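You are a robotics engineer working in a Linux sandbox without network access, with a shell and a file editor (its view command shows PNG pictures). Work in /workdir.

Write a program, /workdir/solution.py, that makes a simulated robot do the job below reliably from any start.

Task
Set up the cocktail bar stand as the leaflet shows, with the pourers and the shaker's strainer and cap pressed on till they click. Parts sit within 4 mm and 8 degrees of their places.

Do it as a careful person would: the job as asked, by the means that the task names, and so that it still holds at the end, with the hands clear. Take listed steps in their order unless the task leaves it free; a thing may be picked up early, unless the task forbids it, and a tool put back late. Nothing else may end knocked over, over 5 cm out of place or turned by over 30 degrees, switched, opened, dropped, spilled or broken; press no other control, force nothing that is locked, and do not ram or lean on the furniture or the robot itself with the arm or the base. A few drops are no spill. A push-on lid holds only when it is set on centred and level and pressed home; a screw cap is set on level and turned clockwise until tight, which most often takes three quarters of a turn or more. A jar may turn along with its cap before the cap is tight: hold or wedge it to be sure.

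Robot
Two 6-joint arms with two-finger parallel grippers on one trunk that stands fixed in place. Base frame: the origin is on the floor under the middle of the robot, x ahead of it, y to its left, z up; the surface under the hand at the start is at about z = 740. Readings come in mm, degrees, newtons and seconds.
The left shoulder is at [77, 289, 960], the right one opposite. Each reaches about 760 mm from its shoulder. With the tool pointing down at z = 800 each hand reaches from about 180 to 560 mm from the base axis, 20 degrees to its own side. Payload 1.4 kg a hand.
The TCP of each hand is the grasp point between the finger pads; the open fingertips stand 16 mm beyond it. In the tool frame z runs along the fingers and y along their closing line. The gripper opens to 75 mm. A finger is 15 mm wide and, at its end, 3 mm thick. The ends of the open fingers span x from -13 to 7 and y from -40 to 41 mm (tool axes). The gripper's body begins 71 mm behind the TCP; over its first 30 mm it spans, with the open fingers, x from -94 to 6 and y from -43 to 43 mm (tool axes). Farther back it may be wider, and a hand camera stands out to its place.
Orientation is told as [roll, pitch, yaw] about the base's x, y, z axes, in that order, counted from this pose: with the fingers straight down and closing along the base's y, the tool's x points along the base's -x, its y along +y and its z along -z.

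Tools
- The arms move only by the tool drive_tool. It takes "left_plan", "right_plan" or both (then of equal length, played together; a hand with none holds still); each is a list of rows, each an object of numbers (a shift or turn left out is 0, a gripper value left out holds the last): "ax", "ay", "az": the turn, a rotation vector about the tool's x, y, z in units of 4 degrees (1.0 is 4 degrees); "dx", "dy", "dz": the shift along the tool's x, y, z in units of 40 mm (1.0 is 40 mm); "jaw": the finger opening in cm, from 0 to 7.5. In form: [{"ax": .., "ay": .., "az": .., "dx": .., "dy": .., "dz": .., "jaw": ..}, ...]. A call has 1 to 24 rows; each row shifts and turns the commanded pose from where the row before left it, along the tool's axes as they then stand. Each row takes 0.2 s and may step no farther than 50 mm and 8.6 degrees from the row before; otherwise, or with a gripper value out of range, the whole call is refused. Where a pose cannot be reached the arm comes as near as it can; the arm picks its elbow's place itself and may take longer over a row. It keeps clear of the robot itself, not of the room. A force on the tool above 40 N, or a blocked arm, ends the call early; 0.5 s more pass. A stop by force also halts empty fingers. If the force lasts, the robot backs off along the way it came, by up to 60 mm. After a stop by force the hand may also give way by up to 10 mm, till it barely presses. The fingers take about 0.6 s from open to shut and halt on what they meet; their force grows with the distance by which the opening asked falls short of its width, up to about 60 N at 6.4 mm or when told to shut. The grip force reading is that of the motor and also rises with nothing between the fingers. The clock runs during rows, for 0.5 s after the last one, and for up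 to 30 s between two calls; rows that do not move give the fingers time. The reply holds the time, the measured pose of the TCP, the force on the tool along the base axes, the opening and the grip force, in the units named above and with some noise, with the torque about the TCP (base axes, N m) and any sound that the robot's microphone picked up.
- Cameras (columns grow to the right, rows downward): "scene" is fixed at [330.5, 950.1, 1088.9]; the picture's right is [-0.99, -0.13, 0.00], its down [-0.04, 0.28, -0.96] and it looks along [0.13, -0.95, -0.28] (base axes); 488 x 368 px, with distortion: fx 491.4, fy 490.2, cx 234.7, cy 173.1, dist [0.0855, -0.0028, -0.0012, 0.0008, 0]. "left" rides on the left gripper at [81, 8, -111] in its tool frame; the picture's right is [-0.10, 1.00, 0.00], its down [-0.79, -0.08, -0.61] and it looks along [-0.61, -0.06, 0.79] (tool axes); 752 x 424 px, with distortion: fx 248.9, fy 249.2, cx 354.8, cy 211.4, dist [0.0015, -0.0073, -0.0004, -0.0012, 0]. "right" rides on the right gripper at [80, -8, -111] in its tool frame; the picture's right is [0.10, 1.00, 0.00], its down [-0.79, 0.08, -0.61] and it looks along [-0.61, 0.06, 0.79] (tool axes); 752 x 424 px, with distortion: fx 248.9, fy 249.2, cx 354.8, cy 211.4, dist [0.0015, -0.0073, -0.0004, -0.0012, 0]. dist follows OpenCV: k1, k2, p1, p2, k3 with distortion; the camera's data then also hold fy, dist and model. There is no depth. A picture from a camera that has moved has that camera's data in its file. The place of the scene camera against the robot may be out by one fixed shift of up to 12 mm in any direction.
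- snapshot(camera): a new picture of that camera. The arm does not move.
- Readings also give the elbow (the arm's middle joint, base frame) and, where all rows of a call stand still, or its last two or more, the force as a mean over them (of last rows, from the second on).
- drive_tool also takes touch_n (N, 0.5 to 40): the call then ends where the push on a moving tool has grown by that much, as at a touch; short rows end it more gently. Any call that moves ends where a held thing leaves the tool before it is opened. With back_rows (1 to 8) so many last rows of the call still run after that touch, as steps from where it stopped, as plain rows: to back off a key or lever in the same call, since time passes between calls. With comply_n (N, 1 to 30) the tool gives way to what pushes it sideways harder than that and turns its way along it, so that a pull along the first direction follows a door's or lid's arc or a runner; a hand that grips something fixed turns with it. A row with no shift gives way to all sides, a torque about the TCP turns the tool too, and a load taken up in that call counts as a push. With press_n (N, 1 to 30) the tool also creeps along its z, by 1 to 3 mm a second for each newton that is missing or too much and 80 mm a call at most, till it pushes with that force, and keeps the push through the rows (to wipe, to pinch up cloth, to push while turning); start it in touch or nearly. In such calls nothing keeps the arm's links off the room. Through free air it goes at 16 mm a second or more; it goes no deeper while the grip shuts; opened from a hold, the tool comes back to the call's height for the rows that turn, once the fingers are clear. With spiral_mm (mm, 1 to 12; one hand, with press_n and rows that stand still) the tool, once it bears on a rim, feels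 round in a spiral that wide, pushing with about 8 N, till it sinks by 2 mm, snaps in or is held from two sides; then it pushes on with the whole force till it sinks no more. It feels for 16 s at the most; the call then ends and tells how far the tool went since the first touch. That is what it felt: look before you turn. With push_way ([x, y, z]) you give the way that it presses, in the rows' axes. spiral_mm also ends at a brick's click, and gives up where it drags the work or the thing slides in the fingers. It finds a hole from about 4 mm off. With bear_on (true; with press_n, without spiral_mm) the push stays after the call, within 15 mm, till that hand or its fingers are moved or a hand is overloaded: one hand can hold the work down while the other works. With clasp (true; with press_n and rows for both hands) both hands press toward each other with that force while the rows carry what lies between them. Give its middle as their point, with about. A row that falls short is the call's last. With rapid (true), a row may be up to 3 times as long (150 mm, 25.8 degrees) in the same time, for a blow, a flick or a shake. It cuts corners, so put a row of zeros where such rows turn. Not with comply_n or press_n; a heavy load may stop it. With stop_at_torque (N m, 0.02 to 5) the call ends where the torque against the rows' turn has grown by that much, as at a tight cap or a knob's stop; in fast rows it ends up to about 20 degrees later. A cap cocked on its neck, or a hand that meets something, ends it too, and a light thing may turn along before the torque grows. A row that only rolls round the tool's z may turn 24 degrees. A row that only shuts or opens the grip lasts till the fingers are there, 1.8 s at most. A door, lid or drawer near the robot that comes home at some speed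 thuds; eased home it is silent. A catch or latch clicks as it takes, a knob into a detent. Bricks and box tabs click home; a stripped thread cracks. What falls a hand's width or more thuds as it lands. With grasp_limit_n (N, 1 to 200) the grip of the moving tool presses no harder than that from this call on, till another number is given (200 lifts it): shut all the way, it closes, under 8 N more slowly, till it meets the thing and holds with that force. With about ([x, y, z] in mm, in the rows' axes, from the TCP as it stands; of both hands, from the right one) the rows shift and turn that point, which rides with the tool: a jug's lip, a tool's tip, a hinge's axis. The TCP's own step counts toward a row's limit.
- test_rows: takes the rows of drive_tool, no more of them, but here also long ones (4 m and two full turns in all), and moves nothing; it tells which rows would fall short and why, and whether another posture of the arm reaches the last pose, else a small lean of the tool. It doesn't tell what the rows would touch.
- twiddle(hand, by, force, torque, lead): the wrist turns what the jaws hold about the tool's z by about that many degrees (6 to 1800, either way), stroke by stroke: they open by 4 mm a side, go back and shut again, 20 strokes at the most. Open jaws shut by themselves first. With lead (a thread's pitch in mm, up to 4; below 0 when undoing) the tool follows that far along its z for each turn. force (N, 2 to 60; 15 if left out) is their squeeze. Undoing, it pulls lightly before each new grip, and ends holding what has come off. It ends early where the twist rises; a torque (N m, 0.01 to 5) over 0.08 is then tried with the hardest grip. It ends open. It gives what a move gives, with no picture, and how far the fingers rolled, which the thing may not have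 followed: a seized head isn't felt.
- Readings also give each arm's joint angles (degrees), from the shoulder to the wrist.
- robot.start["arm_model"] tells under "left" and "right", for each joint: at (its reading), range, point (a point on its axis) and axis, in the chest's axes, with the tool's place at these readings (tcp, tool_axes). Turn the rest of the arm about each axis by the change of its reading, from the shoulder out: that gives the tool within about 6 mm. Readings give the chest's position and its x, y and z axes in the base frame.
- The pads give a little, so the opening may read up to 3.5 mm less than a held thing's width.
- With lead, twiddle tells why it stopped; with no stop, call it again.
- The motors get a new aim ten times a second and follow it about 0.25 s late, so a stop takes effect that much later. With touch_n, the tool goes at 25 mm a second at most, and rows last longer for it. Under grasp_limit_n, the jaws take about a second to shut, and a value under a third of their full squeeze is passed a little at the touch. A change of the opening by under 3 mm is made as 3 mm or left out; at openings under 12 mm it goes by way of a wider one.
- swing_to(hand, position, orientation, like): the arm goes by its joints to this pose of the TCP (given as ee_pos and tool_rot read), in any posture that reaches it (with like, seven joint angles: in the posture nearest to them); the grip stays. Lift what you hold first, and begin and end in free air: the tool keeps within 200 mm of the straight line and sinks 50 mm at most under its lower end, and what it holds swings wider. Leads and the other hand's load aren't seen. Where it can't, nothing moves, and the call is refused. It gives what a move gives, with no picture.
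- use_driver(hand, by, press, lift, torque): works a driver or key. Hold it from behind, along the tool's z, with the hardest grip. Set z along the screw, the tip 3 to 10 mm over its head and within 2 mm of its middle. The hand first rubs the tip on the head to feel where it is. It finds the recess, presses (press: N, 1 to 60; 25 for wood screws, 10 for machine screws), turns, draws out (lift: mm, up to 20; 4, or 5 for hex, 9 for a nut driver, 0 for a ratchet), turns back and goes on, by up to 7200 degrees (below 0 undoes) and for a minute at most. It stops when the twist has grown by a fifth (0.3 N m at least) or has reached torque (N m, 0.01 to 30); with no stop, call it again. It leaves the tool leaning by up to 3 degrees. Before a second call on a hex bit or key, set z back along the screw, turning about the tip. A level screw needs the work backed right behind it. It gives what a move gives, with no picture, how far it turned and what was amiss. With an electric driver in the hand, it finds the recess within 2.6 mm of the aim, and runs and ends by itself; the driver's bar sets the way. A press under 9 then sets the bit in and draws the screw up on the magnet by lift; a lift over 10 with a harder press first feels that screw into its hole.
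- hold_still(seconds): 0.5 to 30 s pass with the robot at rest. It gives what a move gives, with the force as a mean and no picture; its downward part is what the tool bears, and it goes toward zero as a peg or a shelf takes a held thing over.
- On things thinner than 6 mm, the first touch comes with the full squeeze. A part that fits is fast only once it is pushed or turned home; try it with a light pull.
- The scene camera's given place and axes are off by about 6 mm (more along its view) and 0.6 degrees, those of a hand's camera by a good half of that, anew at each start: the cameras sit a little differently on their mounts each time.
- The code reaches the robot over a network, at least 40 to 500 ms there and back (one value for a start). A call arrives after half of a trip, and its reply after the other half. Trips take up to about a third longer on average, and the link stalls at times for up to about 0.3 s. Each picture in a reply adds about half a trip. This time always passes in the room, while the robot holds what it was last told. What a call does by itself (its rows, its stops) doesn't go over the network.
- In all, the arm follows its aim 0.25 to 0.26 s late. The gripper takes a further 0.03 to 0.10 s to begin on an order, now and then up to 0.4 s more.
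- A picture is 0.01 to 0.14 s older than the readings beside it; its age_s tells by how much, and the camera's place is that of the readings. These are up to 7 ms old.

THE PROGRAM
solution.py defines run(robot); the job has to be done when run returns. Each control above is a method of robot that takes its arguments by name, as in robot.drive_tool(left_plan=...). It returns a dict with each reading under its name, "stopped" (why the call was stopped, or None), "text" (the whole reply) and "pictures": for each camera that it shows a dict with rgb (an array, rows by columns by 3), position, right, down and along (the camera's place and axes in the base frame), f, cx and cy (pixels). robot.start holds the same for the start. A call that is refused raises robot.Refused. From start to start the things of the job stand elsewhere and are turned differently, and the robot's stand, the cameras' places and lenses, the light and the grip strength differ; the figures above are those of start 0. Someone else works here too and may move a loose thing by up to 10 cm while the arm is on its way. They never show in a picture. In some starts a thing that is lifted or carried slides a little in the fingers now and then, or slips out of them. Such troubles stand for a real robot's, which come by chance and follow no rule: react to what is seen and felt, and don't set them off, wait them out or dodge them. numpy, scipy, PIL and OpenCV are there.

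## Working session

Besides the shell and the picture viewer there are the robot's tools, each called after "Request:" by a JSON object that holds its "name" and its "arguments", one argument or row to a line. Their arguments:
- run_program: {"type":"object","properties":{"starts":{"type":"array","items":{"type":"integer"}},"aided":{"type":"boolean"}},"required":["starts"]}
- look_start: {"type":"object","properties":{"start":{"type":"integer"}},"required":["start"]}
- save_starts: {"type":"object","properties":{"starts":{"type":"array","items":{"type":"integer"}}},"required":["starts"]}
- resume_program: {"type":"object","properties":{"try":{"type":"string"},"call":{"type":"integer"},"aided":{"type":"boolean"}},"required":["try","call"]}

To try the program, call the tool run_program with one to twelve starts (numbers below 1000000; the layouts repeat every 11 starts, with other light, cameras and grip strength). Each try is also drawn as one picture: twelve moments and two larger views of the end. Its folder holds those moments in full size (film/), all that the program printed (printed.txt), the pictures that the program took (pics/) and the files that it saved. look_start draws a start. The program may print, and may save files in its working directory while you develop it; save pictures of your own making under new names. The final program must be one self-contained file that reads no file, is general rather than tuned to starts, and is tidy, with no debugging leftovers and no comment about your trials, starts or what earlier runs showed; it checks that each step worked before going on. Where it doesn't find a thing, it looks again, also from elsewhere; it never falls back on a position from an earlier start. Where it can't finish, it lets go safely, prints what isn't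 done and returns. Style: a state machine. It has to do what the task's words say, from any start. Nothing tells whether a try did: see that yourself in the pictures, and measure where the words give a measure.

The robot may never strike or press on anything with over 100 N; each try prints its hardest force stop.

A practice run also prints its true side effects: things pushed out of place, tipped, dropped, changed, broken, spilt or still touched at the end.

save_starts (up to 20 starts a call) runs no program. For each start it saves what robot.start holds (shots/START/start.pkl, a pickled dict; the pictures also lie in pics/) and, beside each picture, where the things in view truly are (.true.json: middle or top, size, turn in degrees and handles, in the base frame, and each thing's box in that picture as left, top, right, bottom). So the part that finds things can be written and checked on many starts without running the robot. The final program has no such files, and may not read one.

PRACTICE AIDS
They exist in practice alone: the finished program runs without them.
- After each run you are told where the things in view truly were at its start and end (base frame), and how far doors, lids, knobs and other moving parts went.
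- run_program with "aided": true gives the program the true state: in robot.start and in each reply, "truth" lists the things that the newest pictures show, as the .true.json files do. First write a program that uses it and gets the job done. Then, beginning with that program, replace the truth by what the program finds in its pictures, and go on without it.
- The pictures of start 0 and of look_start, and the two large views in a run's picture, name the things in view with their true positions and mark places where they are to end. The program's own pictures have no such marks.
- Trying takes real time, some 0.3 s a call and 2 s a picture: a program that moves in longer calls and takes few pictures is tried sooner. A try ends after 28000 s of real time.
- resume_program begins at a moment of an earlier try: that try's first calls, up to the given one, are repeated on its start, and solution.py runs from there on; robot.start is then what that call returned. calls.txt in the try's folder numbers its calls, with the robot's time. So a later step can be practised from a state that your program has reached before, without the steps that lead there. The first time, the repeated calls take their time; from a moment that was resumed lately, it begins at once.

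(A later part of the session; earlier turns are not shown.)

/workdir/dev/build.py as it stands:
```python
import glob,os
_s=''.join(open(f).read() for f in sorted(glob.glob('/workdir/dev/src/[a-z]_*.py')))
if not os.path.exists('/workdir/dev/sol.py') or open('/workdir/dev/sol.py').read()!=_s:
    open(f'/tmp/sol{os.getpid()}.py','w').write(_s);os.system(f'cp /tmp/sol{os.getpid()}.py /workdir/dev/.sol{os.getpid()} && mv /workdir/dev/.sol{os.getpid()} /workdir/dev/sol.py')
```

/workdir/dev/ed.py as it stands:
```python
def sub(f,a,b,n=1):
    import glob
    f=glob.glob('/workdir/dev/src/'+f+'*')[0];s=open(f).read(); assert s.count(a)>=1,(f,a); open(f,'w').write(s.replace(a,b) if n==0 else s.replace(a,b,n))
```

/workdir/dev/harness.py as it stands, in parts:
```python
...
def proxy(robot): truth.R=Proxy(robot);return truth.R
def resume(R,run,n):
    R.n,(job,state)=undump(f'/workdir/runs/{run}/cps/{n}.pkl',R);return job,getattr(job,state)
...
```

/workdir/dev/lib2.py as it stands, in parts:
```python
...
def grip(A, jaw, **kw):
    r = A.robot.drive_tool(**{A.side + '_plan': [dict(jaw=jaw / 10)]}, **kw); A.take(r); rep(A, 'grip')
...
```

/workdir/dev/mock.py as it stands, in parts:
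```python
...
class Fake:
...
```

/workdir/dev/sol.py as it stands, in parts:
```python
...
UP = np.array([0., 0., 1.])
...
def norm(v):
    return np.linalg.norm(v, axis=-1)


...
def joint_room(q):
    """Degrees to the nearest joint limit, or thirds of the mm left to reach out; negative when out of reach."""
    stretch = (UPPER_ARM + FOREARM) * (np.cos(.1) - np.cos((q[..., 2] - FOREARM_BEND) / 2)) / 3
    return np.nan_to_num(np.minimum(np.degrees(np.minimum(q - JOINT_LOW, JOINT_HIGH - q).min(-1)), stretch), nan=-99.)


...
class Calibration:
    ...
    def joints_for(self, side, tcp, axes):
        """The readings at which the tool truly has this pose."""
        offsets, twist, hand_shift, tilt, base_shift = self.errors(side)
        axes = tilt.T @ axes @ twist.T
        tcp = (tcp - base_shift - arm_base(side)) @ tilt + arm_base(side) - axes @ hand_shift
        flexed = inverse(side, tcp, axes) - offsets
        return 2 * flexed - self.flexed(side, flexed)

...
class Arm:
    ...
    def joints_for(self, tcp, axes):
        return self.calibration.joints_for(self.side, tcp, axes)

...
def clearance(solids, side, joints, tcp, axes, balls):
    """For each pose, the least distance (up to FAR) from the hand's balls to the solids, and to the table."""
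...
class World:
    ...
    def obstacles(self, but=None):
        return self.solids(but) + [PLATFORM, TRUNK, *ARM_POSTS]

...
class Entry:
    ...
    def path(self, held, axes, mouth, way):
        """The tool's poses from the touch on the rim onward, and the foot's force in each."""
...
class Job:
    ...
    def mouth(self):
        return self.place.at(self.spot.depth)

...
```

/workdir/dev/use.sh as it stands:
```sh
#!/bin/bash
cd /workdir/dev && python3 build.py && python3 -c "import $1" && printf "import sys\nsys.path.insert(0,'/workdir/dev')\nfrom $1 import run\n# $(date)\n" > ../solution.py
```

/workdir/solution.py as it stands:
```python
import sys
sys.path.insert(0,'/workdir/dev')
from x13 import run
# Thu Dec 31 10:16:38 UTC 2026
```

```bash
cd /workdir/runs; grep -B7 -A9 "no room" 040_start8/printed.txt 040_start21/printed.txt | cut -d- -f3- | cut -c1-170 | head -60; ls 040_start8/cps | sort -n | tr '\n' ' '
```

```text
0.4] [ 0.  -0.   0.6] T[3, 2, 1] z[861.0, 909.0] tilt9 yaw159.0
2.8  2.  -1.9] 0.37
0.   0.3  0. ] 0.3
040_start8/printed.txt:TROUBLE red pourer: there is no room to work the part in



0.1] [0.  0.1 0.1] T[4, 2, 2] z[882.0, 930.0] tilt8 yaw159.0

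0. -1.  0.]


0.   0.1  0.2] [-0.   0.1  0. ] T[4, 3, 1] z[753.0, 775.0] tilt92 yaw-53.0





1.  -0.1  1.4] [ 0.   0.2 -0. ] T[1, -1, 1] z[867.0, 912.0] tilt0 yaw-162.0
1.5 -0.2 -1.7] 0.35
0.4  0.4  0. ] 0.33
040_start21/printed.txt:TROUBLE green pourer: there is no room to work the part in



0.1  0.   0.6] [-0.   0.3  0.2] T[-1, 0, 2] z[876.0, 921.0] tilt0 yaw-162.0




0.1] T[1, -3, 1] z[871.0, 916.0] tilt1 yaw-142.0
1.5  0.4 -1.9] 0.31
1.  -0.7 -0.1] 0.38
040_start21/printed.txt:TROUBLE green pourer: there is no room to work the part in



0.1] T[0, -2, 3] z[878.0, 924.0] tilt1 yaw-142.0

268.4  749.8] [0.9 0.5 0. ]


0.3 -0.2 -1.2] [-0.   0.4  0.4] T[0, -1, 3] z[753.0, 778.0] tilt89 yaw128.0
127.pkl 164.pkl 205.pkl 226.pkl 268.pkl 327.pkl 361.pkl 432.pkl 452.pkl 478.pkl 560.pkl 596.pkl 646.pkl 720.pkl 755.pkl 785.pkl 874.pkl 906.pkl 1291.pkl 1700.pkl 1837.pkl 2004.pkl 2135.pkl 
```

```bash
cd /workdir/dev; cat > t8.py <<'E'
from harness import *
import mock,re,glob
sol.say=lambda *a:0
for run in ('040_start8','040_start21','040_start16','040_start9','043_start13','043_start14','043_start29'):
    L=open(f'/workdir/runs/{run}/printed.txt').read().split('\n')
    for i,l in enumerate(L):
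        if 'no room' in l:
            n=int(re.match(r'\[(\d+)',L[i+1])[1]);R=proxy(mock.Fake(int(run.split('start')[1])%11));job,state=resume(R,run,n)
            arm,held,along=job.arm,job.grip.held,job.along();out=[]
            for way in (along,-along,np.cross(UP,along),-np.cross(UP,along)):
                tcp,axes,_=job.step.entry.path(held,job.axes,job.mouth(),way);j=arm.joints_for(tcp,axes)
                g,_=clearance(job.world.obstacles(job.part),arm.side,j,tcp,axes,job.grip.balls)
                gs=[(round(clearance([s],arm.side,j,tcp,axes,job.grip.balls)[0].min(),1),type(s).__name__ if not hasattr(s,'shape') else int(s.shape.length)) for s in job.world.obstacles(job.part)]
                out.append((round(joint_room(j).min(),1),*min(gs,key=lambda x:x[0])))
            print(run,n,job.step.name,'axis',held.axis,'foot',held.foot,'open',job.grip.opening,[tuple(map(lambda x:x if isinstance(x,(str,int)) else float(x),o)) for o in out])
E
./py t8.py
```

```text
040_start8 452 red pourer axis [ 0.8 -0.2 -0.5] foot [-8.9  3.4 20.4] open 37.0 [(-99.0, -2.0, 95), (-12.5, -0.9, 'Board'), (-99.0, -2.2, 95), (6.1, -1.7, 95)]
040_start21 388 green pourer axis [-1.   0.  -0.2] foot [12.   0.  13.6] open 35.6 [(20.3, -23.5, 'Board'), (2.1, -0.8, 95), (22.3, -0.8, 95), (19.1, -1.2, 95)]
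040_start21 393 green pourer axis [-1.   0.  -0.2] foot [12.3  0.1 14.7] open 35.6 [(18.8, -29.0, 'Board'), (3.2, -1.2, 95), (20.3, -1.2, 95), (23.3, -1.2, 95)]
040_start16 238 orange pourer axis [-1.  -0.  -0.2] foot [13.8 -0.1 13.9] open 35.6 [(10.2, -27.9, 'Board'), (-99.0, 0.8, 95), (10.2, -0.0, 95), (7.1, 0.0, 95)]
040_start9 422 red pourer axis [ 0.6  0.4 -0.7] foot [-8.2 -5.6 21.5] open 37.0 [(28.3, -0.3, 95), (18.9, -0.1, 95), (28.8, -2.1, 95), (13.3, -2.7, 95)]
043_start13 333 orange pourer axis [-1.  -0.  -0.2] foot [14.7 -0.  13.4] open 35.6 [(1.3, -26.7, 'Board'), (30.5, 0.3, 95), (40.4, 0.3, 95), (35.7, 0.3, 95)]
043_start13 339 orange pourer axis [-1.  -0.  -0.2] foot [14.1  0.1 14.1] open 35.6 [(-2.1, -29.0, 'Board'), (34.9, -0.3, 95), (35.2, -0.3, 95), (32.7, -0.3, 95)]
043_start13 607 red pourer axis [-1.  -0.  -0.2] foot [13.2  0.  12.6] open 35.6 [(-10.0, -26.8, 'Board'), (32.2, -0.8, 95), (32.2, -0.8, 95), (27.0, -0.8, 95)]
043_start13 612 red pourer axis [-1.  -0.  -0.2] foot [12.8  0.  13. ] open 35.6 [(-11.2, -28.2, 'Board'), (31.0, -1.8, 95), (31.0, -1.8, 95), (25.9, -1.8, 95)]
043_start14 447 red pourer axis [-1.  -0.  -0.2] foot [14.5  0.  15.6] open 35.6 [(-12.5, -28.9, 'Board'), (31.5, 0.3, 95), (31.5, 0.3, 95), (25.7, 0.3, 95)]
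043_start14 453 red pourer axis [-1.  -0.  -0.2] foot [14.2  0.  16.2] open 35.6 [(-15.4, -28.4, 'Board'), (26.0, 0.0, 95), (26.0, 0.0, 95), (22.4, 0.0, 95)]
043_start14 481 red pourer axis [-1.  -0.  -0.2] foot [15.1  0.1 14.7] open 35.6 [(-9.6, -26.8, 'Board'), (39.8, 0.4, 95), (32.4, 0.4, 95), (31.8, 0.4, 95)]
043_start14 486 red pourer axis [-1.  -0.  -0.2] foot [14.4  0.1 15.8] open 35.6 [(-14.5, -28.9, 'Board'), (27.1, -0.1, 95), (27.1, -0.1, 95), (23.2, -0.1, 95)]
043_start29 250 orange pourer axis [-1.  -0.  -0.2] foot [13.1 -0.  13.7] open 35.6 [(15.8, -27.0, 'Board'), (10.0, -1.0, 95), (29.3, -1.0, 95), (31.0, -1.0, 95)]
043_start29 256 orange pourer axis [-1.  -0.  -0.2] foot [12.9  0.  14. ] open 35.6 [(15.4, -27.6, 'Board'), (10.5, 0.3, 95), (31.2, 0.3, 95), (29.3, 0.1, 95)]
```

```bash
cd /workdir/dev; python3 - <<'E'
from ed import sub
sub('l',"return min(joint_room(joints).min(), 6, np.nan_to_num(gaps.min()))","return min(joint_room(joints).min(), 8, gaps.min() + 2.5)")
E
cat > final.py <<'E'
import re,subprocess,ast
subprocess.run(['python3','/workdir/dev/build.py'])
s=''.join(l for l in open('/workdir/dev/sol.py') if not l.rstrip().endswith('#dbg'))
ast.parse(s);open('/workdir/dev/final_sol.py','w').write(s);print(len(s.split('\n')),'lines',max(map(len,s.split('\n'))))
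E
python3 final.py; ./use.sh x7; cat ../solution.py
```

```text
2522 lines 147
import sys
sys.path.insert(0,'/workdir/dev')
from x7 import run
# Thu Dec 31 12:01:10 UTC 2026
```

Request:
{"name": "run_program", "arguments": {
  "starts": [110,111,112,113,114,115,116,117,118,119,120],
  "aided": true
}}

```text
start 110: the program ran to its end; ended at 2385 s after 1213 calls; force stops 0; side effects: none; picture: runs/044_start110/film.png
truly, at the start (base frame, mm): orange bitters bottle middle [461.0, 346.0, 787.0], turned -37.0 degrees; green bitters bottle middle [265.0, 479.0, 787.0], turned -162.0 degrees; red bitters bottle middle [371.0, 356.0, 787.0], turned 24.0 degrees; olive pick middle [472.0, -324.0, 789.0], turned -73.0 degrees; olive pick middle [485.0, -366.0, 789.0], turned -73.0 degrees; olive pick middle [481.0, -163.0, 789.0], turned -73.0 degrees; olive pick middle [491.0, -207.0, 789.0], turned -73.0 degrees; steel stirrer middle [512.0, -265.0, 819.0], turned -73.0 degrees; wooden muddler middle [530.0, -330.0, 815.0], turned -73.0 degrees; olive jar middle [594.0, 233.0, 774.0], turned 100.0 degrees; steel jigger middle [465.0, 442.0, 765.0], turned 160.0 degrees; shaker tin middle [331.0, -191.0, 790.0], turned -64.0 degrees; brass pourer middle [598.0, -91.0, 750.0], turned 14.0 degrees; brass pourer middle [606.0, -220.0, 750.0], turned 13.0 degrees; brass pourer middle [326.0, -425.0, 750.0], turned 27.0 degrees; shaker strainer middle [209.0, -222.0, 762.0], turned -150.0 degrees
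truly, at the end (base frame, mm): orange bitters bottle middle [485.0, 172.0, 803.0], turned -89.0 degrees; green bitters bottle middle [485.0, 108.0, 803.0], turned -92.0 degrees; red bitters bottle middle [486.0, 44.0, 803.0], turned -90.0 degrees; olive pick middle [410.0, 119.0, 791.0], turned -5.0 degrees; olive pick middle [412.0, 86.0, 791.0], turned -26.0 degrees; olive pick middle [412.0, 154.0, 791.0], turned -54.0 degrees; olive pick middle [411.0, 187.0, 791.0], turned -54.0 degrees; steel stirrer middle [413.0, -27.0, 819.0], turned -73.0 degrees; wooden muddler middle [488.0, -10.0, 819.0], turned -79.0 degrees; olive jar middle [411.0, 26.0, 792.0], turned 30.0 degrees; steel jigger middle [407.0, -76.0, 785.0], turned 121.0 degrees; shaker tin middle [483.0, -70.0, 808.0], turned -94.0 degrees; brass pourer middle [486.0, 44.0, 861.0], turned -139.0 degrees; brass pourer middle [485.0, 108.0, 861.0], turned -90.0 degrees; brass pourer middle [485.0, 172.0, 861.0], turned -124.0 degrees; shaker strainer middle [483.0, -70.0, 871.0], turned 130.0 degrees
213 2385s] report
The stand is set up.
cpu 271 mem 661
setbacks {'jar': 2} calls 1213 clock 2384.7
..............................................................................................................................................................................................................................................................................................................................................................................................................................................................................................................................................................................................................................................................................................................................................................................................................................................................................................................................................................................................................................................................................................................................................................................................................................................................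..................................................................................................................................................................................................................................................................................................................................................................................................................................................................................................................................................................................................................................................................................................................................................................................................................................................................................................................................................................................................................................................................................................................................................................................................................................

start 111: the program ran to its end; ended at 2125 s after 1035 calls; force stops 0; side effects: none; picture: runs/044_start111/film.png
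truly, at the start (base frame, mm): orange bitters bottle middle [596.0, 350.0, 787.0], turned -60.0 degrees; green bitters bottle middle [374.0, 217.0, 787.0], turned 161.0 degrees; red bitters bottle middle [352.0, 320.0, 787.0], turned 128.0 degrees; olive pick middle [455.0, -387.0, 789.0], turned -94.0 degrees; olive pick middle [451.0, -431.0, 789.0], turned -94.0 degrees; olive pick middle [521.0, -240.0, 789.0], turned -95.0 degrees; olive pick middle [515.0, -285.0, 789.0], turned -94.0 degrees; steel stirrer middle [514.0, -347.0, 819.0], turned -94.0 degrees; wooden muddler middle [506.0, -414.0, 815.0], turned -94.0 degrees; olive jar middle [516.0, 254.0, 774.0], turned 45.0 degrees; steel jigger middle [330.0, 135.0, 765.0], turned 160.0 degrees; shaker tin middle [267.0, -246.0, 790.0], turned -172.0 degrees; brass pourer middle [578.0, -320.0, 750.0], turned 100.0 degrees; brass pourer middle [335.0, -60.0, 750.0], turned -72.0 degrees; brass pourer middle [400.0, -304.0, 750.0], turned -77.0 degrees; shaker strainer middle [233.0, -419.0, 762.0], turned 171.0 degrees
truly, at the end (base frame, mm): orange bitters bottle middle [485.0, 123.0, 803.0], turned -89.0 degrees; green bitters bottle middle [485.0, 58.0, 803.0], turned -90.0 degrees; red bitters bottle middle [485.0, -5.0, 803.0], turned -88.0 degrees; olive pick middle [409.0, 68.0, 791.0], turned -64.0 degrees; olive pick middle [411.0, 36.0, 791.0], turned -55.0 degrees; olive pick middle [410.0, 104.0, 791.0], turned -65.0 degrees; olive pick middle [411.0, 138.0, 791.0], turned -75.0 degrees; steel stirrer middle [413.0, -78.0, 819.0], turned -74.0 degrees; wooden muddler middle [488.0, -60.0, 819.0], turned -85.0 degrees; olive jar middle [412.0, -23.0, 792.0], turned -25.0 degrees; steel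 jigger middle [408.0, -127.0, 785.0], turned 159.0 degrees; shaker tin middle [483.0, -120.0, 808.0], turned -151.0 degrees; brass pourer middle [485.0, -5.0, 861.0], turned 150.0 degrees; brass pourer middle [485.0, 123.0, 861.0], turned 173.0 degrees; brass pourer middle [485.0, 58.0, 861.0], turned -57.0 degrees; shaker strainer middle [483.0, -120.0, 871.0], turned 153.0 degrees
] report
The stand is set up.
cpu 306 mem 678
setbacks {'green pourer': 2} calls 1035 clock 2124.8
..........................................................................................................................................................................................................................................................................................................................................................................................................................................................................................................................................................................................................................................................................................................................................................................................................................................................................................................................................................................................................................................................................................................................................................................................................................................................................................................................................................................................................................................................................................................................................................................................................................................................................................................................................................................................................................................................................................................................................................................................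......................................................................................................................................................................................................................................................................................................................................................................................................................................................................................................

start 112: the program ran to its end; ended at 2005 s after 1222 calls; force stops 0; side effects: none; picture: runs/044_start112/film.png
truly, at the start (base frame, mm): orange bitters bottle middle [666.0, 161.0, 787.0], turned -50.0 degrees; green bitters bottle middle [360.0, 241.0, 787.0], turned 96.0 degrees; red bitters bottle middle [492.0, 320.0, 787.0], turned -82.0 degrees; olive pick middle [518.0, -436.0, 789.0], turned -93.0 degrees; olive pick middle [515.0, -480.0, 789.0], turned -93.0 degrees; olive pick middle [580.0, -287.0, 789.0], turned -93.0 degrees; olive pick middle [575.0, -332.0, 789.0], turned -93.0 degrees; steel stirrer middle [575.0, -394.0, 819.0], turned -93.0 degrees; wooden muddler middle [570.0, -461.0, 815.0], turned -93.0 degrees; olive jar middle [287.0, 53.0, 774.0], turned 136.0 degrees; steel jigger middle [614.0, 237.0, 765.0], turned 87.0 degrees; shaker tin middle [717.0, -386.0, 790.0], turned 153.0 degrees; brass pourer middle [344.0, -106.0, 750.0], turned 7.0 degrees; brass pourer middle [608.0, -44.0, 750.0], turned -24.0 degrees; brass pourer middle [460.0, -450.0, 750.0], turned -95.0 degrees; shaker strainer middle [288.0, -212.0, 762.0], turned 37.0 degrees
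truly, at the end (base frame, mm): orange bitters bottle middle [535.0, 72.0, 803.0], turned -90.0 degrees; green bitters bottle middle [535.0, 9.0, 803.0], turned -90.0 degrees; red bitters bottle middle [535.0, -55.0, 803.0], turned -88.0 degrees; olive pick middle [460.0, 88.0, 791.0], turned -51.0 degrees; olive pick middle [461.0, 54.0, 791.0], turned -39.0 degrees; olive pick middle [461.0, 20.0, 791.0], turned -40.0 degrees; olive pick middle [461.0, -14.0, 791.0], turned -92.0 degrees; steel stirrer middle [459.0, -128.0, 819.0], turned -72.0 degrees; wooden muddler middle [537.0, -109.0, 819.0], turned -74.0 degrees; olive jar middle [461.0, -74.0, 792.0], turned 86.0 degrees; steel jigger middle [457.0, -176.0, 785.0], turned 65.0 degrees; shaker tin middle [534.0, -170.0, 808.0], turned 173.0 degrees; brass pourer middle [535.0, 9.0, 861.0], turned -145.0 degrees; brass pourer middle [535.0, 72.0, 861.0], turned -106.0 degrees; brass pourer middle [535.0, -55.0, 861.0], turned -140.0 degrees; shaker strainer middle [534.0, -170.0, 871.0], turned -22.0 degrees
inish
[1222 2005s] report
The stand is set up.
cpu 208 mem 643
setbacks {} calls 1222 clock 2004.8
.............................................................................................................................................................................................................................................................................................................................................................................................................................................................................................................................................................................................................................................................................................................................................................................................................................................................................................................................................................................................................................................................................................................................................................................................................................................................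...................................................................................................................................................................................................................................................................................................................................................................................................................................................................................................................................................................................................................................................................................................................................................................................................................................................................................................................................................................................................................................................................................................................................................................................................................................

start 113: the program ran to its end; ended at 2054 s after 1222 calls; force stops 0; side effects: none; picture: runs/044_start113/film.png
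truly, at the start (base frame, mm): orange bitters bottle middle [393.0, 351.0, 787.0], turned 3.0 degrees; green bitters bottle middle [200.0, 181.0, 787.0], turned -129.0 degrees; red bitters bottle middle [560.0, 339.0, 787.0], turned -73.0 degrees; olive pick middle [445.0, -367.0, 789.0], turned -100.0 degrees; olive pick middle [437.0, -410.0, 789.0], turned -100.0 degrees; olive pick middle [524.0, -226.0, 789.0], turned -100.0 degrees; olive pick middle [514.0, -271.0, 789.0], turned -100.0 degrees; steel stirrer middle [507.0, -332.0, 819.0], turned -100.0 degrees; wooden muddler middle [493.0, -398.0, 815.0], turned -100.0 degrees; olive jar middle [287.0, -44.0, 774.0], turned -32.0 degrees; steel jigger middle [392.0, 291.0, 765.0], turned -176.0 degrees; shaker tin middle [244.0, -221.0, 790.0], turned -120.0 degrees; brass pourer middle [619.0, -443.0, 750.0], turned -124.0 degrees; brass pourer middle [557.0, -98.0, 750.0], turned -24.0 degrees; brass pourer middle [327.0, -151.0, 750.0], turned 180.0 degrees; shaker strainer middle [649.0, -310.0, 762.0], turned 164.0 degrees
truly, at the end (base frame, mm): orange bitters bottle middle [485.0, 122.0, 803.0], turned -87.0 degrees; green bitters bottle middle [486.0, 59.0, 803.0], turned -91.0 degrees; red bitters bottle middle [486.0, -5.0, 803.0], turned -85.0 degrees; olive pick middle [411.0, 104.0, 791.0], turned -61.0 degrees; olive pick middle [411.0, 138.0, 791.0], turned -60.0 degrees; olive pick middle [412.0, 36.0, 791.0], turned -99.0 degrees; olive pick middle [411.0, 68.0, 791.0], turned -70.0 degrees; steel stirrer middle [413.0, -77.0, 819.0], turned -90.0 degrees; wooden muddler middle [488.0, -60.0, 819.0], turned -89.0 degrees; olive jar middle [411.0, -25.0, 792.0], turned -72.0 degrees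; steel jigger middle [408.0, -126.0, 785.0], turned 164.0 degrees; shaker tin middle [484.0, -119.0, 808.0], turned -98.0 degrees; brass pourer middle [486.0, 59.0, 861.0], turned -128.0 degrees; brass pourer middle [486.0, -5.0, 861.0], turned -165.0 degrees; brass pourer middle [485.0, 122.0, 861.0], turned 124.0 degrees; shaker strainer middle [484.0, -119.0, 871.0], turned 166.0 degrees
] report
The stand is set up.
cpu 246 mem 651
setbacks {'green pourer': 1} calls 1222 clock 2053.8
..................................................................................................................................................................................................................................................................................................................................................................................................................................................................................................................................................................................................................................................................................................................................................................................................................................................................................................................................................................................................................................................................................................................................................................................................................................................................................................................................................................................................................................................................................................................................................................................................................................................................................................................................................................................................................................................................................................................................................................................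..............................................................................................................................................................................................................................................................................................................................................................................................................................................................................................................

start 114: the program ran to its end; ended at 2389 s after 1283 calls; force stops 0; side effects: none; picture: runs/044_start114/film.png
truly, at the start (base frame, mm): orange bitters bottle middle [427.0, 520.0, 787.0], turned -104.0 degrees; green bitters bottle middle [507.0, 527.0, 787.0], turned 113.0 degrees; red bitters bottle middle [405.0, 371.0, 787.0], turned 85.0 degrees; olive pick middle [462.0, -247.0, 789.0], turned -93.0 degrees; olive pick middle [460.0, -291.0, 789.0], turned -93.0 degrees; olive pick middle [523.0, -98.0, 789.0], turned -93.0 degrees; olive pick middle [519.0, -143.0, 789.0], turned -93.0 degrees; steel stirrer middle [519.0, -205.0, 819.0], turned -93.0 degrees; wooden muddler middle [514.0, -272.0, 815.0], turned -93.0 degrees; olive jar middle [325.0, 481.0, 774.0], turned -80.0 degrees; steel jigger middle [536.0, 354.0, 765.0], turned 171.0 degrees; shaker tin middle [204.0, -236.0, 790.0], turned 161.0 degrees; brass pourer middle [606.0, 120.0, 750.0], turned 52.0 degrees; brass pourer middle [308.0, 95.0, 750.0], turned -106.0 degrees; brass pourer middle [385.0, -39.0, 750.0], turned 66.0 degrees; shaker strainer middle [600.0, -115.0, 762.0], turned -104.0 degrees
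truly, at the end (base frame, mm): orange bitters bottle middle [486.0, 272.0, 803.0], turned -90.0 degrees; green bitters bottle middle [486.0, 208.0, 803.0], turned -89.0 degrees; red bitters bottle middle [486.0, 144.0, 803.0], turned -92.0 degrees; olive pick middle [411.0, 185.0, 791.0], turned -60.0 degrees; olive pick middle [412.0, 220.0, 791.0], turned -52.0 degrees; olive pick middle [412.0, 286.0, 791.0], turned -69.0 degrees; olive pick middle [412.0, 252.0, 791.0], turned -32.0 degrees; steel stirrer middle [413.0, 75.0, 819.0], turned -72.0 degrees; wooden muddler middle [489.0, 90.0, 819.0], turned -81.0 degrees; olive jar middle [412.0, 126.0, 792.0], turned 170.0 degrees; steel jigger middle [408.0, 23.0, 785.0], turned 109.0 degrees; shaker tin middle [484.0, 31.0, 808.0], turned 80.0 degrees; brass pourer middle [486.0, 144.0, 861.0], turned 169.0 degrees; brass pourer middle [486.0, 272.0, 861.0], turned 162.0 degrees; brass pourer middle [486.0, 208.0, 861.0], turned 93.0 degrees; shaker strainer middle [484.0, 31.0, 871.0], turned -84.0 degrees
 2388s] report
The stand is set up.
cpu 271 mem 634
setbacks {'jigger': 3} calls 1283 clock 2388.4
.................................................................................................................................................................................................................................................................................................................................................................................................................................................................................................................................................................................................................................................................................................................................................................................................................................................................................................................................................................................................................................................................................................................................................................................................................................................................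...............................................................................................................................................................................................................................................................................................................................................................................................................................................................................................................................................................................................................................................................................................................................................................................................................................................................................................................................................................................................................................................................................................................................................................................................................................

start 115: the program ran to its end; ended at 2118 s after 1278 calls; force stops 0; side effects: none; picture: runs/044_start115/film.png
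truly, at the start (base frame, mm): orange bitters bottle middle [570.0, 417.0, 787.0], turned 128.0 degrees; green bitters bottle middle [617.0, 310.0, 787.0], turned -66.0 degrees; red bitters bottle middle [245.0, 432.0, 787.0], turned -77.0 degrees; olive pick middle [540.0, -225.0, 789.0], turned -88.0 degrees; olive pick middle [541.0, -269.0, 789.0], turned -88.0 degrees; olive pick middle [590.0, -71.0, 789.0], turned -88.0 degrees; olive pick middle [589.0, -117.0, 789.0], turned -88.0 degrees; steel stirrer middle [594.0, -179.0, 819.0], turned -88.0 degrees; wooden muddler middle [594.0, -246.0, 815.0], turned -88.0 degrees; olive jar middle [352.0, 392.0, 774.0], turned -126.0 degrees; steel jigger middle [341.0, 123.0, 765.0], turned 110.0 degrees; shaker tin middle [336.0, 29.0, 790.0], turned -84.0 degrees; brass pourer middle [452.0, -334.0, 750.0], turned -156.0 degrees; brass pourer middle [496.0, -228.0, 750.0], turned 179.0 degrees; brass pourer middle [501.0, -54.0, 750.0], turned 48.0 degrees; shaker strainer middle [378.0, -61.0, 762.0], turned -4.0 degrees
truly, at the end (base frame, mm): orange bitters bottle middle [536.0, 272.0, 803.0], turned -87.0 degrees; green bitters bottle middle [537.0, 208.0, 803.0], turned -87.0 degrees; red bitters bottle middle [536.0, 143.0, 803.0], turned -91.0 degrees; olive pick middle [461.0, 186.0, 791.0], turned -63.0 degrees; olive pick middle [462.0, 220.0, 791.0], turned -51.0 degrees; olive pick middle [461.0, 285.0, 791.0], turned -79.0 degrees; olive pick middle [462.0, 253.0, 791.0], turned -56.0 degrees; steel stirrer middle [460.0, 71.0, 819.0], turned -59.0 degrees; wooden muddler middle [538.0, 90.0, 819.0], turned -80.0 degrees; olive jar middle [461.0, 126.0, 792.0], turned 134.0 degrees; steel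 jigger middle [458.0, 24.0, 785.0], turned 61.0 degrees; shaker tin middle [534.0, 30.0, 808.0], turned -35.0 degrees; brass pourer middle [536.0, 272.0, 861.0], turned -77.0 degrees; brass pourer middle [536.0, 143.0, 861.0], turned -105.0 degrees; brass pourer middle [537.0, 208.0, 861.0], turned 170.0 degrees; shaker strainer middle [534.0, 30.0, 871.0], turned 38.0 degrees
278 2118s] report
The stand is set up.
cpu 301 mem 587
setbacks {'tin': 2} calls 1278 clock 2118.0
................................................................................................................................................................................................................................................................................................................................................................................................................................................................................................................................................................................................................................................................................................................................................................................................................................................................................................................................................................................................................................................................................................................................................................................................................................................................................................................................................................................................................................................................................................................................................................................................................................................................................................................................................................................................................................................................................................................................................................................................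................................................................................................................................................................................................................................................................................................................................................................................................................................................................................................

start 116: the program ran to its end; ended at 2310 s after 1282 calls; force stops 0; side effects: none; picture: runs/044_start116/film.png
truly, at the start (base frame, mm): orange bitters bottle middle [416.0, 266.0, 787.0], turned 174.0 degrees; green bitters bottle middle [720.0, 388.0, 787.0], turned -112.0 degrees; red bitters bottle middle [473.0, 367.0, 787.0], turned 150.0 degrees; olive pick middle [528.0, -338.0, 789.0], turned -81.0 degrees; olive pick middle [535.0, -381.0, 789.0], turned -81.0 degrees; olive pick middle [558.0, -179.0, 789.0], turned -81.0 degrees; olive pick middle [562.0, -225.0, 789.0], turned -81.0 degrees; steel stirrer middle [576.0, -285.0, 819.0], turned -81.0 degrees; wooden muddler middle [584.0, -352.0, 815.0], turned -81.0 degrees; olive jar middle [429.0, 548.0, 774.0], turned 95.0 degrees; steel jigger middle [580.0, 309.0, 765.0], turned 160.0 degrees; shaker tin middle [290.0, -429.0, 790.0], turned 140.0 degrees; brass pourer middle [631.0, -46.0, 750.0], turned -174.0 degrees; brass pourer middle [663.0, -291.0, 750.0], turned 13.0 degrees; brass pourer middle [344.0, -313.0, 750.0], turned 140.0 degrees; shaker strainer middle [417.0, -173.0, 762.0], turned -179.0 degrees
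truly, at the end (base frame, mm): orange bitters bottle middle [535.0, 172.0, 803.0], turned -90.0 degrees; green bitters bottle middle [536.0, 108.0, 803.0], turned -90.0 degrees; red bitters bottle middle [535.0, 44.0, 803.0], turned -90.0 degrees; olive pick middle [461.0, 119.0, 791.0], turned -40.0 degrees; olive pick middle [460.0, 85.0, 791.0], turned -40.0 degrees; olive pick middle [461.0, 154.0, 791.0], turned -51.0 degrees; olive pick middle [461.0, 187.0, 791.0], turned -60.0 degrees; steel stirrer middle [459.0, -28.0, 819.0], turned -70.0 degrees; wooden muddler middle [538.0, -10.0, 819.0], turned -59.0 degrees; olive jar middle [461.0, 25.0, 792.0], turned 96.0 degrees; steel jigger middle [457.0, -76.0, 785.0], turned -171.0 degrees; shaker tin middle [534.0, -70.0, 808.0], turned -139.0 degrees; brass pourer middle [536.0, 108.0, 861.0], turned -161.0 degrees; brass pourer middle [535.0, 44.0, 861.0], turned -148.0 degrees; brass pourer middle [535.0, 172.0, 861.0], turned 169.0 degrees; shaker strainer middle [534.0, -70.0, 871.0], turned 173.0 degrees
282 2310s] report
The stand is set up.
cpu 267 mem 613
setbacks {'cap': 1} calls 1282 clock 2309.6
...........................................................................................................................................................................................................................................................................................................................................................................................................................................................................................................................................................................................................................................................................................................................................................................................................................................................................................................................................................................................................................................................................................................................................................................................................................................................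.....................................................................................................................................................................................................................................................................................................................................................................................................................................................................................................................................................................................................................................................................................................................................................................................................................................................................................................................................................................................................................................................................................................................................................................................................................................

start 117: the program ran to its end; ended at 2291 s after 1366 calls; force stops 0; side effects: none; picture: runs/044_start117/film.png
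truly, at the start (base frame, mm): orange bitters bottle middle [357.0, -38.0, 787.0], turned 77.0 degrees; green bitters bottle middle [454.0, 409.0, 787.0], turned -166.0 degrees; red bitters bottle middle [493.0, 290.0, 787.0], turned 93.0 degrees; olive pick middle [579.0, -303.0, 789.0], turned -95.0 degrees; olive pick middle [575.0, -347.0, 789.0], turned -95.0 degrees; olive pick middle [646.0, -156.0, 789.0], turned -95.0 degrees; olive pick middle [639.0, -201.0, 789.0], turned -95.0 degrees; steel stirrer middle [638.0, -264.0, 819.0], turned -95.0 degrees; wooden muddler middle [630.0, -330.0, 815.0], turned -95.0 degrees; olive jar middle [300.0, 66.0, 774.0], turned -106.0 degrees; steel jigger middle [316.0, 365.0, 765.0], turned -80.0 degrees; shaker tin middle [638.0, 0.0, 790.0], turned -155.0 degrees; brass pourer middle [380.0, -357.0, 750.0], turned -73.0 degrees; brass pourer middle [657.0, -378.0, 750.0], turned 39.0 degrees; brass pourer middle [463.0, -415.0, 750.0], turned 110.0 degrees; shaker strainer middle [366.0, -191.0, 762.0], turned 172.0 degrees
truly, at the end (base frame, mm): orange bitters bottle middle [536.0, 172.0, 803.0], turned -93.0 degrees; green bitters bottle middle [535.0, 108.0, 803.0], turned -90.0 degrees; red bitters bottle middle [536.0, 45.0, 803.0], turned -86.0 degrees; olive pick middle [462.0, 154.0, 791.0], turned -62.0 degrees; olive pick middle [462.0, 188.0, 791.0], turned -56.0 degrees; olive pick middle [462.0, 86.0, 791.0], turned -82.0 degrees; olive pick middle [462.0, 120.0, 791.0], turned -44.0 degrees; steel stirrer middle [463.0, -28.0, 819.0], turned -73.0 degrees; wooden muddler middle [539.0, -10.0, 819.0], turned -79.0 degrees; olive jar middle [461.0, 26.0, 792.0], turned -65.0 degrees; steel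 jigger middle [458.0, -76.0, 785.0], turned -159.0 degrees; shaker tin middle [534.0, -70.0, 808.0], turned -155.0 degrees; brass pourer middle [536.0, 172.0, 861.0], turned -145.0 degrees; brass pourer middle [672.0, -397.0, 750.0], turned -52.0 degrees; brass pourer middle [535.0, 108.0, 861.0], turned -147.0 degrees; shaker strainer middle [534.0, -70.0, 871.0], turned 162.0 degrees
1s] report
Not done: red pourer
cpu 330 mem 360
setbacks {'red pourer': 9} calls 1366 clock 2291.1
.......................................................................................................................................................................................................................................................................................................................................................................................................................................................................................................................................................................................................................................................................................................................................................................................................................................................................................................................................................................................................................................................................................................................................................................................................................................................................................................................................................................................................................................................................................................................................................................................................................................................................................................................................................................................................................................................................................................................................................................................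.........................................................................................................................................................................................................................................................................................................................................................................................................................................................................................................

start 118: the program ran to its end; ended at 3153 s after 1713 calls; force stops 0; side effects: none; picture: runs/044_start118/film.png
truly, at the start (base frame, mm): orange bitters bottle middle [317.0, 124.0, 787.0], turned -2.0 degrees; green bitters bottle middle [340.0, 333.0, 787.0], turned 10.0 degrees; red bitters bottle middle [671.0, 410.0, 787.0], turned 82.0 degrees; olive pick middle [507.0, -285.0, 789.0], turned -98.0 degrees; olive pick middle [502.0, -329.0, 789.0], turned -98.0 degrees; olive pick middle [582.0, -142.0, 789.0], turned -98.0 degrees; olive pick middle [573.0, -187.0, 789.0], turned -98.0 degrees; steel stirrer middle [568.0, -249.0, 819.0], turned -98.0 degrees; wooden muddler middle [557.0, -315.0, 815.0], turned -98.0 degrees; olive jar middle [346.0, 524.0, 774.0], turned 11.0 degrees; steel jigger middle [487.0, 485.0, 765.0], turned -28.0 degrees; shaker tin middle [650.0, 128.0, 790.0], turned -110.0 degrees; brass pourer middle [389.0, -45.0, 750.0], turned 61.0 degrees; brass pourer middle [650.0, 41.0, 750.0], turned 48.0 degrees; brass pourer middle [639.0, -311.0, 750.0], turned 165.0 degrees; shaker strainer middle [423.0, -369.0, 762.0], turned -125.0 degrees
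truly, at the end (base frame, mm): orange bitters bottle middle [536.0, 222.0, 803.0], turned -87.0 degrees; green bitters bottle middle [535.0, 158.0, 803.0], turned -91.0 degrees; red bitters bottle middle [536.0, 95.0, 803.0], turned -86.0 degrees; olive pick middle [461.0, 170.0, 791.0], turned -48.0 degrees; olive pick middle [461.0, 135.0, 791.0], turned -92.0 degrees; olive pick middle [461.0, 204.0, 791.0], turned -75.0 degrees; olive pick middle [461.0, 237.0, 791.0], turned -71.0 degrees; steel stirrer middle [663.0, -239.0, 746.0], turned 107.0 degrees; wooden muddler middle [538.0, 41.0, 819.0], turned -94.0 degrees; olive jar middle [461.0, 76.0, 792.0], turned -58.0 degrees; steel jigger middle [458.0, -26.0, 785.0], turned -117.0 degrees; shaker tin middle [534.0, -20.0, 808.0], turned -129.0 degrees; brass pourer middle [536.0, 222.0, 861.0], turned 112.0 degrees; brass pourer middle [535.0, 158.0, 861.0], turned -85.0 degrees; brass pourer middle [536.0, 95.0, 861.0], turned -168.0 degrees; shaker strainer middle [534.0, -20.0, 871.0], turned -103.0 degrees
60 mem 644
setbacks {'red pourer': 2, 'cap': 1, 'jigger': 2, 'stirrer': 9} calls 1713 clock 3152.9
.........................................................................................................................................................................................................................................................................................................................................................................................................................................................................................................................................................................................................................................................................................................................................................................................................................................................................................................................................................................................................................................................................................................................................................................................................................................................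.......................................................................................................................................................................................................................................................................................................................................................................................................................................................................................................................................................................................................................................................................................................................................................................................................................................................................................................................................................................................................................................................................................................................................................................................................................................

start 119: the program ran to its end; ended at 2717 s after 1456 calls; force stops 0; side effects: none; picture: runs/044_start119/film.png
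truly, at the start (base frame, mm): orange bitters bottle middle [453.0, 463.0, 787.0], turned 104.0 degrees; green bitters bottle middle [372.0, 318.0, 787.0], turned -135.0 degrees; red bitters bottle middle [335.0, 91.0, 787.0], turned -91.0 degrees; olive pick middle [587.0, -285.0, 789.0], turned -89.0 degrees; olive pick middle [588.0, -329.0, 789.0], turned -89.0 degrees; olive pick middle [639.0, -132.0, 789.0], turned -89.0 degrees; olive pick middle [637.0, -177.0, 789.0], turned -89.0 degrees; steel stirrer middle [642.0, -239.0, 819.0], turned -89.0 degrees; wooden muddler middle [641.0, -306.0, 815.0], turned -89.0 degrees; olive jar middle [327.0, 443.0, 774.0], turned 16.0 degrees; steel jigger middle [487.0, 373.0, 765.0], turned -8.0 degrees; shaker tin middle [458.0, -116.0, 790.0], turned -97.0 degrees; brass pourer middle [394.0, -21.0, 750.0], turned 161.0 degrees; brass pourer middle [368.0, -77.0, 750.0], turned 84.0 degrees; brass pourer middle [608.0, -51.0, 750.0], turned 121.0 degrees; shaker strainer middle [285.0, -243.0, 762.0], turned 9.0 degrees
truly, at the end (base frame, mm): orange bitters bottle middle [536.0, 222.0, 803.0], turned -89.0 degrees; green bitters bottle middle [536.0, 158.0, 803.0], turned -94.0 degrees; red bitters bottle middle [535.0, 94.0, 803.0], turned -90.0 degrees; olive pick middle [461.0, 235.0, 791.0], turned -46.0 degrees; olive pick middle [462.0, 204.0, 791.0], turned -52.0 degrees; olive pick middle [462.0, 136.0, 791.0], turned -65.0 degrees; olive pick middle [462.0, 170.0, 791.0], turned -51.0 degrees; steel stirrer middle [459.0, 21.0, 777.0], turned -64.0 degrees; wooden muddler middle [539.0, 40.0, 819.0], turned -110.0 degrees; olive jar middle [463.0, 76.0, 792.0], turned -93.0 degrees; steel jigger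 middle [459.0, -26.0, 785.0], turned -27.0 degrees; shaker tin middle [534.0, -20.0, 808.0], turned -107.0 degrees; brass pourer middle [536.0, 158.0, 861.0], turned -15.0 degrees; brass pourer middle [536.0, 222.0, 861.0], turned -144.0 degrees; brass pourer middle [535.0, 94.0, 861.0], turned -169.0 degrees; shaker strainer middle [534.0, -20.0, 871.0], turned 62.0 degrees

setbacks {'green pourer': 3, 'red pourer': 1, 'stirrer': 9, 'muddler': 1} calls 1456 clock 2717.3
..................................................................................................................................................................................................................................................................................................................................................................................................................................................................................................................................................................................................................................................................................................................................................................................................................................................................................................................................................................................................................................................................................................................................................................................................................................................................................................................................................................................................................................................................................................................................................................................................................................................................................................................................................................................................................................................................................................................................................................................................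..............................................................................................................................................................................................................................................................................................................................................................................................................................................................................................

start 120: the program ran to its end; ended at 2450 s after 1403 calls; force stops 0; side effects: none; picture: runs/044_start120/film.png
truly, at the start (base frame, mm): orange bitters bottle middle [367.0, 387.0, 787.0], turned -39.0 degrees; green bitters bottle middle [438.0, 485.0, 787.0], turned -44.0 degrees; red bitters bottle middle [378.0, 200.0, 787.0], turned 178.0 degrees; olive pick middle [562.0, -281.0, 789.0], turned -94.0 degrees; olive pick middle [559.0, -325.0, 789.0], turned -94.0 degrees; olive pick middle [626.0, -133.0, 789.0], turned -94.0 degrees; olive pick middle [620.0, -178.0, 789.0], turned -94.0 degrees; steel stirrer middle [620.0, -240.0, 819.0], turned -94.0 degrees; wooden muddler middle [613.0, -307.0, 815.0], turned -94.0 degrees; olive jar middle [533.0, 385.0, 774.0], turned -87.0 degrees; steel jigger middle [612.0, 431.0, 765.0], turned -168.0 degrees; shaker tin middle [409.0, -2.0, 790.0], turned 15.0 degrees; brass pourer middle [408.0, 54.0, 750.0], turned -3.0 degrees; brass pourer middle [651.0, -17.0, 750.0], turned 2.0 degrees; brass pourer middle [702.0, -257.0, 750.0], turned 174.0 degrees; shaker strainer middle [381.0, -124.0, 762.0], turned -33.0 degrees
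truly, at the end (base frame, mm): orange bitters bottle middle [585.0, 222.0, 803.0], turned -90.0 degrees; green bitters bottle middle [586.0, 158.0, 803.0], turned -90.0 degrees; red bitters bottle middle [585.0, 94.0, 803.0], turned -91.0 degrees; olive pick middle [511.0, 236.0, 791.0], turned -42.0 degrees; olive pick middle [511.0, 202.0, 791.0], turned -52.0 degrees; olive pick middle [511.0, 136.0, 791.0], turned -84.0 degrees; olive pick middle [511.0, 169.0, 791.0], turned -73.0 degrees; steel stirrer middle [508.0, 25.0, 819.0], turned -93.0 degrees; wooden muddler middle [588.0, 41.0, 819.0], turned -2.0 degrees; olive jar middle [511.0, 77.0, 792.0], turned -106.0 degrees; steel jigger middle [507.0, -26.0, 785.0], turned 162.0 degrees; shaker tin middle [584.0, -20.0, 808.0], turned -11.0 degrees; brass pourer middle [585.0, 222.0, 861.0], turned -116.0 degrees; brass pourer middle [585.0, 94.0, 861.0], turned -170.0 degrees; brass pourer middle [586.0, 158.0, 861.0], turned -170.0 degrees; shaker strainer middle [584.0, -20.0, 871.0], turned -52.0 degrees
t up.
cpu 322 mem 617
setbacks {'green pourer': 1, 'cap': 1, 'stirrer': 1} calls 1403 clock 2450.3
............................................................................................................................................................................................................................................................................................................................................................................................................................................................................................................................................................................................................................................................................................................................................................................................................................................................................................................................................................................................................................................................................................................................................................................................................................................................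....................................................................................................................................................................................................................................................................................................................................................................................................................................................................................................................................................................................................................................................................................................................................................................................................................................................................................................................................................................................................................................................................................................................................................................................................................................
```

```bash
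cd /workdir/runs; grep -n "TROUBLE\|CRASH" 044_*/printed.txt | sed -E 's/printed.txt//; s/044_start//; s/stopped in row [0-9]+ \([a-z]+ hand\)//' | cut -c1-110; grep -h "lag" 044_*/printed.txt | python3 -c "
import sys,re,numpy as np
a=np.array([re.findall(r'\[(.*?)\]',l)[0].split() for l in sys.stdin],float);print(len(a),np.percentile(np.linalg.norm(a,axis=1),[50,90,97,99,99.7]),np.percentile(a[:,2],[1,50,90,97,99,99.7]))"
```

```text
110/:587:TROUBLE jar: the part is not where it was
110/:591:TROUBLE jar: the part is lost
111/:267:TROUBLE green pourer: the part is not where it was
111/:271:TROUBLE green pourer: the part is lost
113/:308:TROUBLE green pourer: the fingers did not close on the part
114/:642:TROUBLE jigger: the part does not go in
114/:655:TROUBLE jigger: there is no room to work the part in
114/:677:TROUBLE jigger: the part is lost
115/:441:TROUBLE tin: the part is not where it was
115/:445:TROUBLE tin: the part is lost
116/:601:TROUBLE cap: the part did not click
117/:336:TROUBLE red pourer: the part is not where it was
117/:346:TROUBLE red pourer: the part is not where it was
117/:356:TROUBLE red pourer: the part is not where it was
117/:366:TROUBLE red pourer: the part is not where it was
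117/:375:TROUBLE red pourer: the hand has met something
117/:385:TROUBLE red pourer: the part is not where it was
117/:395:TROUBLE red pourer: the part is not where it was
117/:405:TROUBLE red pourer: the part is not where it was
117/:415:TROUBLE red pourer: the part is not where it was
118/:412:TROUBLE red pourer: the part does not go in
118/:441:TROUBLE red pourer: there is no room to work the part in
118/:656:TROUBLE cap: : the arm was blocked (hand on something outside); the commanded pose is now the measure
118/:775:TROUBLE jigger: the part does not go in
118/:867:TROUBLE jigger: the part is lost
118/:981:TROUBLE stirrer: : the held thing left the tool; the commanded pose is now the measured one
118/:996:TROUBLE stirrer: the part is not where it was
118/:1008:TROUBLE stirrer: the hand has met something
118/:1020:TROUBLE stirrer: the part is not where it was
118/:1029:TROUBLE stirrer: the part is not where it was
118/:1041:TROUBLE stirrer: the hand did not get down to the part
118/:1045:TROUBLE stirrer: the part is lost
118/:1060:TROUBLE stirrer: no arm can take the part
118/:1067:TROUBLE stirrer: no arm can take the part
119/:228:TROUBLE green pourer: the part is not where it was
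119/:232:TROUBLE green pourer: the part is lost
119/:252:TROUBLE green pourer: : the held thing left the tool; the commanded pose is now the measured one
119/:328:TROUBLE red pourer: the part is not where it was
119/:687:TROUBLE stirrer: : the held thing left the tool; the commanded pose is now the measured one
119/:702:TROUBLE stirrer: the fingers did not close on the part
119/:706:TROUBLE stirrer: the part is lost
119/:715:TROUBLE stirrer: no arm can take the part
119/:722:TROUBLE stirrer: no arm can take the part
119/:729:TROUBLE stirrer: no arm can take the part
119/:736:TROUBLE stirrer: no arm can take the part
119/:743:TROUBLE stirrer: no arm can take the part
119/:750:TROUBLE stirrer: no arm can take the part
119/:764:TROUBLE muddler: : the held thing left the tool; the commanded pose is now the measured one
120/:298:TROUBLE green pourer: the hand has met something
120/:617:TROUBLE cap: : the arm was blocked (hand on something outside); the commanded pose is now the measure
120/:713:TROUBLE stirrer: the part is not where it was
823 [ 1.7691806   4.12140741  5.92855412  8.88444058 11.46694332] [-4.478  -0.2     2.8     4.4     6.39    9.5874]
```

```bash
cd /workdir/runs; sed -n 326,392p 044_start117/printed.txt | cut -c1-170; ls 044_start117/views | grep pourer | tail -32 | tr '\n' ' '
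```

```text
[408 758s] inspect
    sight [-12.    4.   -0.7] [ 0.1 -0.1 -0. ] 0.64 T[5, -2, 1] z[740.0, 882.0] tilt0 yaw-116.0
[409 758s] make_sure
  make sure 1.67 [-7.   1.3 -0.8] T[0, 1, 1] z[740.0, 882.0] tilt0 yaw-116.0
[416 774s] choose
[416 774s] plan
red pourer cost 60.8 right axis [0. 1. 0.] at [ 657.7 -376.4  747.7]
[416 774s] approach
    lag [1.2 0.9 1.9]
    sight [ 0.7 -0.   0.1] [ 0.1 -0.1 -0.8] 0.04 T[-1, -2, 2] z[740.0, 760.0] tilt90 yaw39.0
TROUBLE red pourer: the part is not where it was
[419 792s] recover
[422 795s] make_sure
  make sure 0.58 [-0.9 -0.1  0.1] T[0, -2, 2] z[740.0, 760.0] tilt90 yaw39.0
[430 810s] choose
[430 810s] plan
red pourer cost 52.7 right axis [0. 1. 0.] at [ 656.8 -376.5  747.8]
[430 810s] approach
    lag [-0.1  0.9  1.8]
    sight [1.3 1.6 0.1] [ 0.1 -0.1 -0.6] 0.03 T[-1, -3, 2] z[740.0, 760.0] tilt90 yaw39.0
TROUBLE red pourer: the part is not where it was
[433 827s] recover
[436 830s] make_sure
  make sure 0.89 [ 1.4  0.6 -0.9] T[-1, -2, 3] z[740.0, 760.0] tilt90 yaw39.0
[442 842s] choose
[442 842s] plan
red pourer cost 64.8 right axis [0. 1. 0.] at [ 658.2 -375.9  746.9]
[442 842s] approach
    lag [-0.1  0.3  1.2]
    sight [ 0.8 -0.6  0. ] [ 0.  -0.   0.7] 0.02 T[-2, -1, 3] z[740.0, 760.0] tilt90 yaw39.0
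TROUBLE red pourer: the part is not where it was
[445 859s] recover
[448 862s] make_sure
  make sure 1.07 [ 0.7 -1.7 -0.4] T[-2, 0, 4] z[740.0, 760.0] tilt90 yaw39.0
[456 875s] choose
[456 875s] plan
red pourer cost 67.6 right axis [0. 1. 0.] at [ 659.  -377.5  746.4]
[456 875s] approach
    lag [ 2.7 -0.1  6.6]
    sight [-0.2  0.7  0. ] [-0.1  0.1 -0.6] 0.06 T[-2, -1, 4] z[740.0, 760.0] tilt90 yaw39.0
TROUBLE red pourer: the part is not where it was
[459 891s] recover
[462 894s] make_sure
  make sure 0.83 [-1.3  1.2  1.7] T[-1, -2, 2] z[740.0, 760.0] tilt90 yaw39.0
[469 909s] choose
[469 909s] plan
red pourer cost 48.2 right axis [0. 1. 0.] at [ 657.7 -376.3  748.2]
[469 909s] approach
    lag [ 6.1 -0.3 10.8]
TROUBLE red pourer: the hand has met something
[474 930s] recover
[477 932s] make_sure
  make sure 1.11 [-0.2  0.3 -2.7] T[0, -2, 5] z[740.0, 760.0] tilt90 yaw39.0
[483 943s] choose
[483 943s] plan
red pourer cost 73.4 right axis [0. 1. 0.] at [ 657.5 -376.   745.5]
[483 943s] approach
    lag [4.9 0.1 6.7]
    sight [ 3.2 -4.5  0.4] [ 0.2 -0.2  0.6] 0.04 T[-4, 2, 4] z[740.0, 760.0] tilt90 yaw39.0
TROUBLE red pourer: the part is not where it was
[486 960s] recover
[489 962s] make_sure
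  make sure 0.62 [1.8 0.5 1.6] T[-2, -2, 3] z[740.0, 760.0] tilt90 yaw39.0
[497 978s] choose
[497 978s] plan
red pourer cost 59.5 right axis [0. 1. 0.] at [ 659.3 -375.5  747.1]
[497 978s] approach
101_sight_pourer.pkl 102_sight_pourer.pkl 103_sight_pourer.pkl 104_sight_pourer.pkl 105_sight_pourer.pkl 106_sight_pourer.pkl 107_sight_pourer.pkl 108_sight_pourer.pkl 109_sight_pourer.pkl 110_sight_pourer.pkl 111_sight_pourer.pkl 112_sight_pourer.pkl 113_sight_pourer.pkl 114_sight_pourer.pkl 115_sight_pourer.pkl 116_sight_pourer.pkl 117_sight_pourer.pkl 118_sight_pourer.pkl 119_sight_pourer.pkl 120_sight_pourer.pkl 244_sight_pourer.pkl 245_sight_pourer.pkl 246_sight_pourer.pkl 259_sight_pourer.pkl 260_sight_pourer.pkl 261_sight_pourer.pkl 302_sight_pourer.pkl 303_sight_pourer.pkl 304_sight_pourer.pkl 317_sight_pourer.pkl 318_sight_pourer.pkl 319_sight_pourer.pkl 
```

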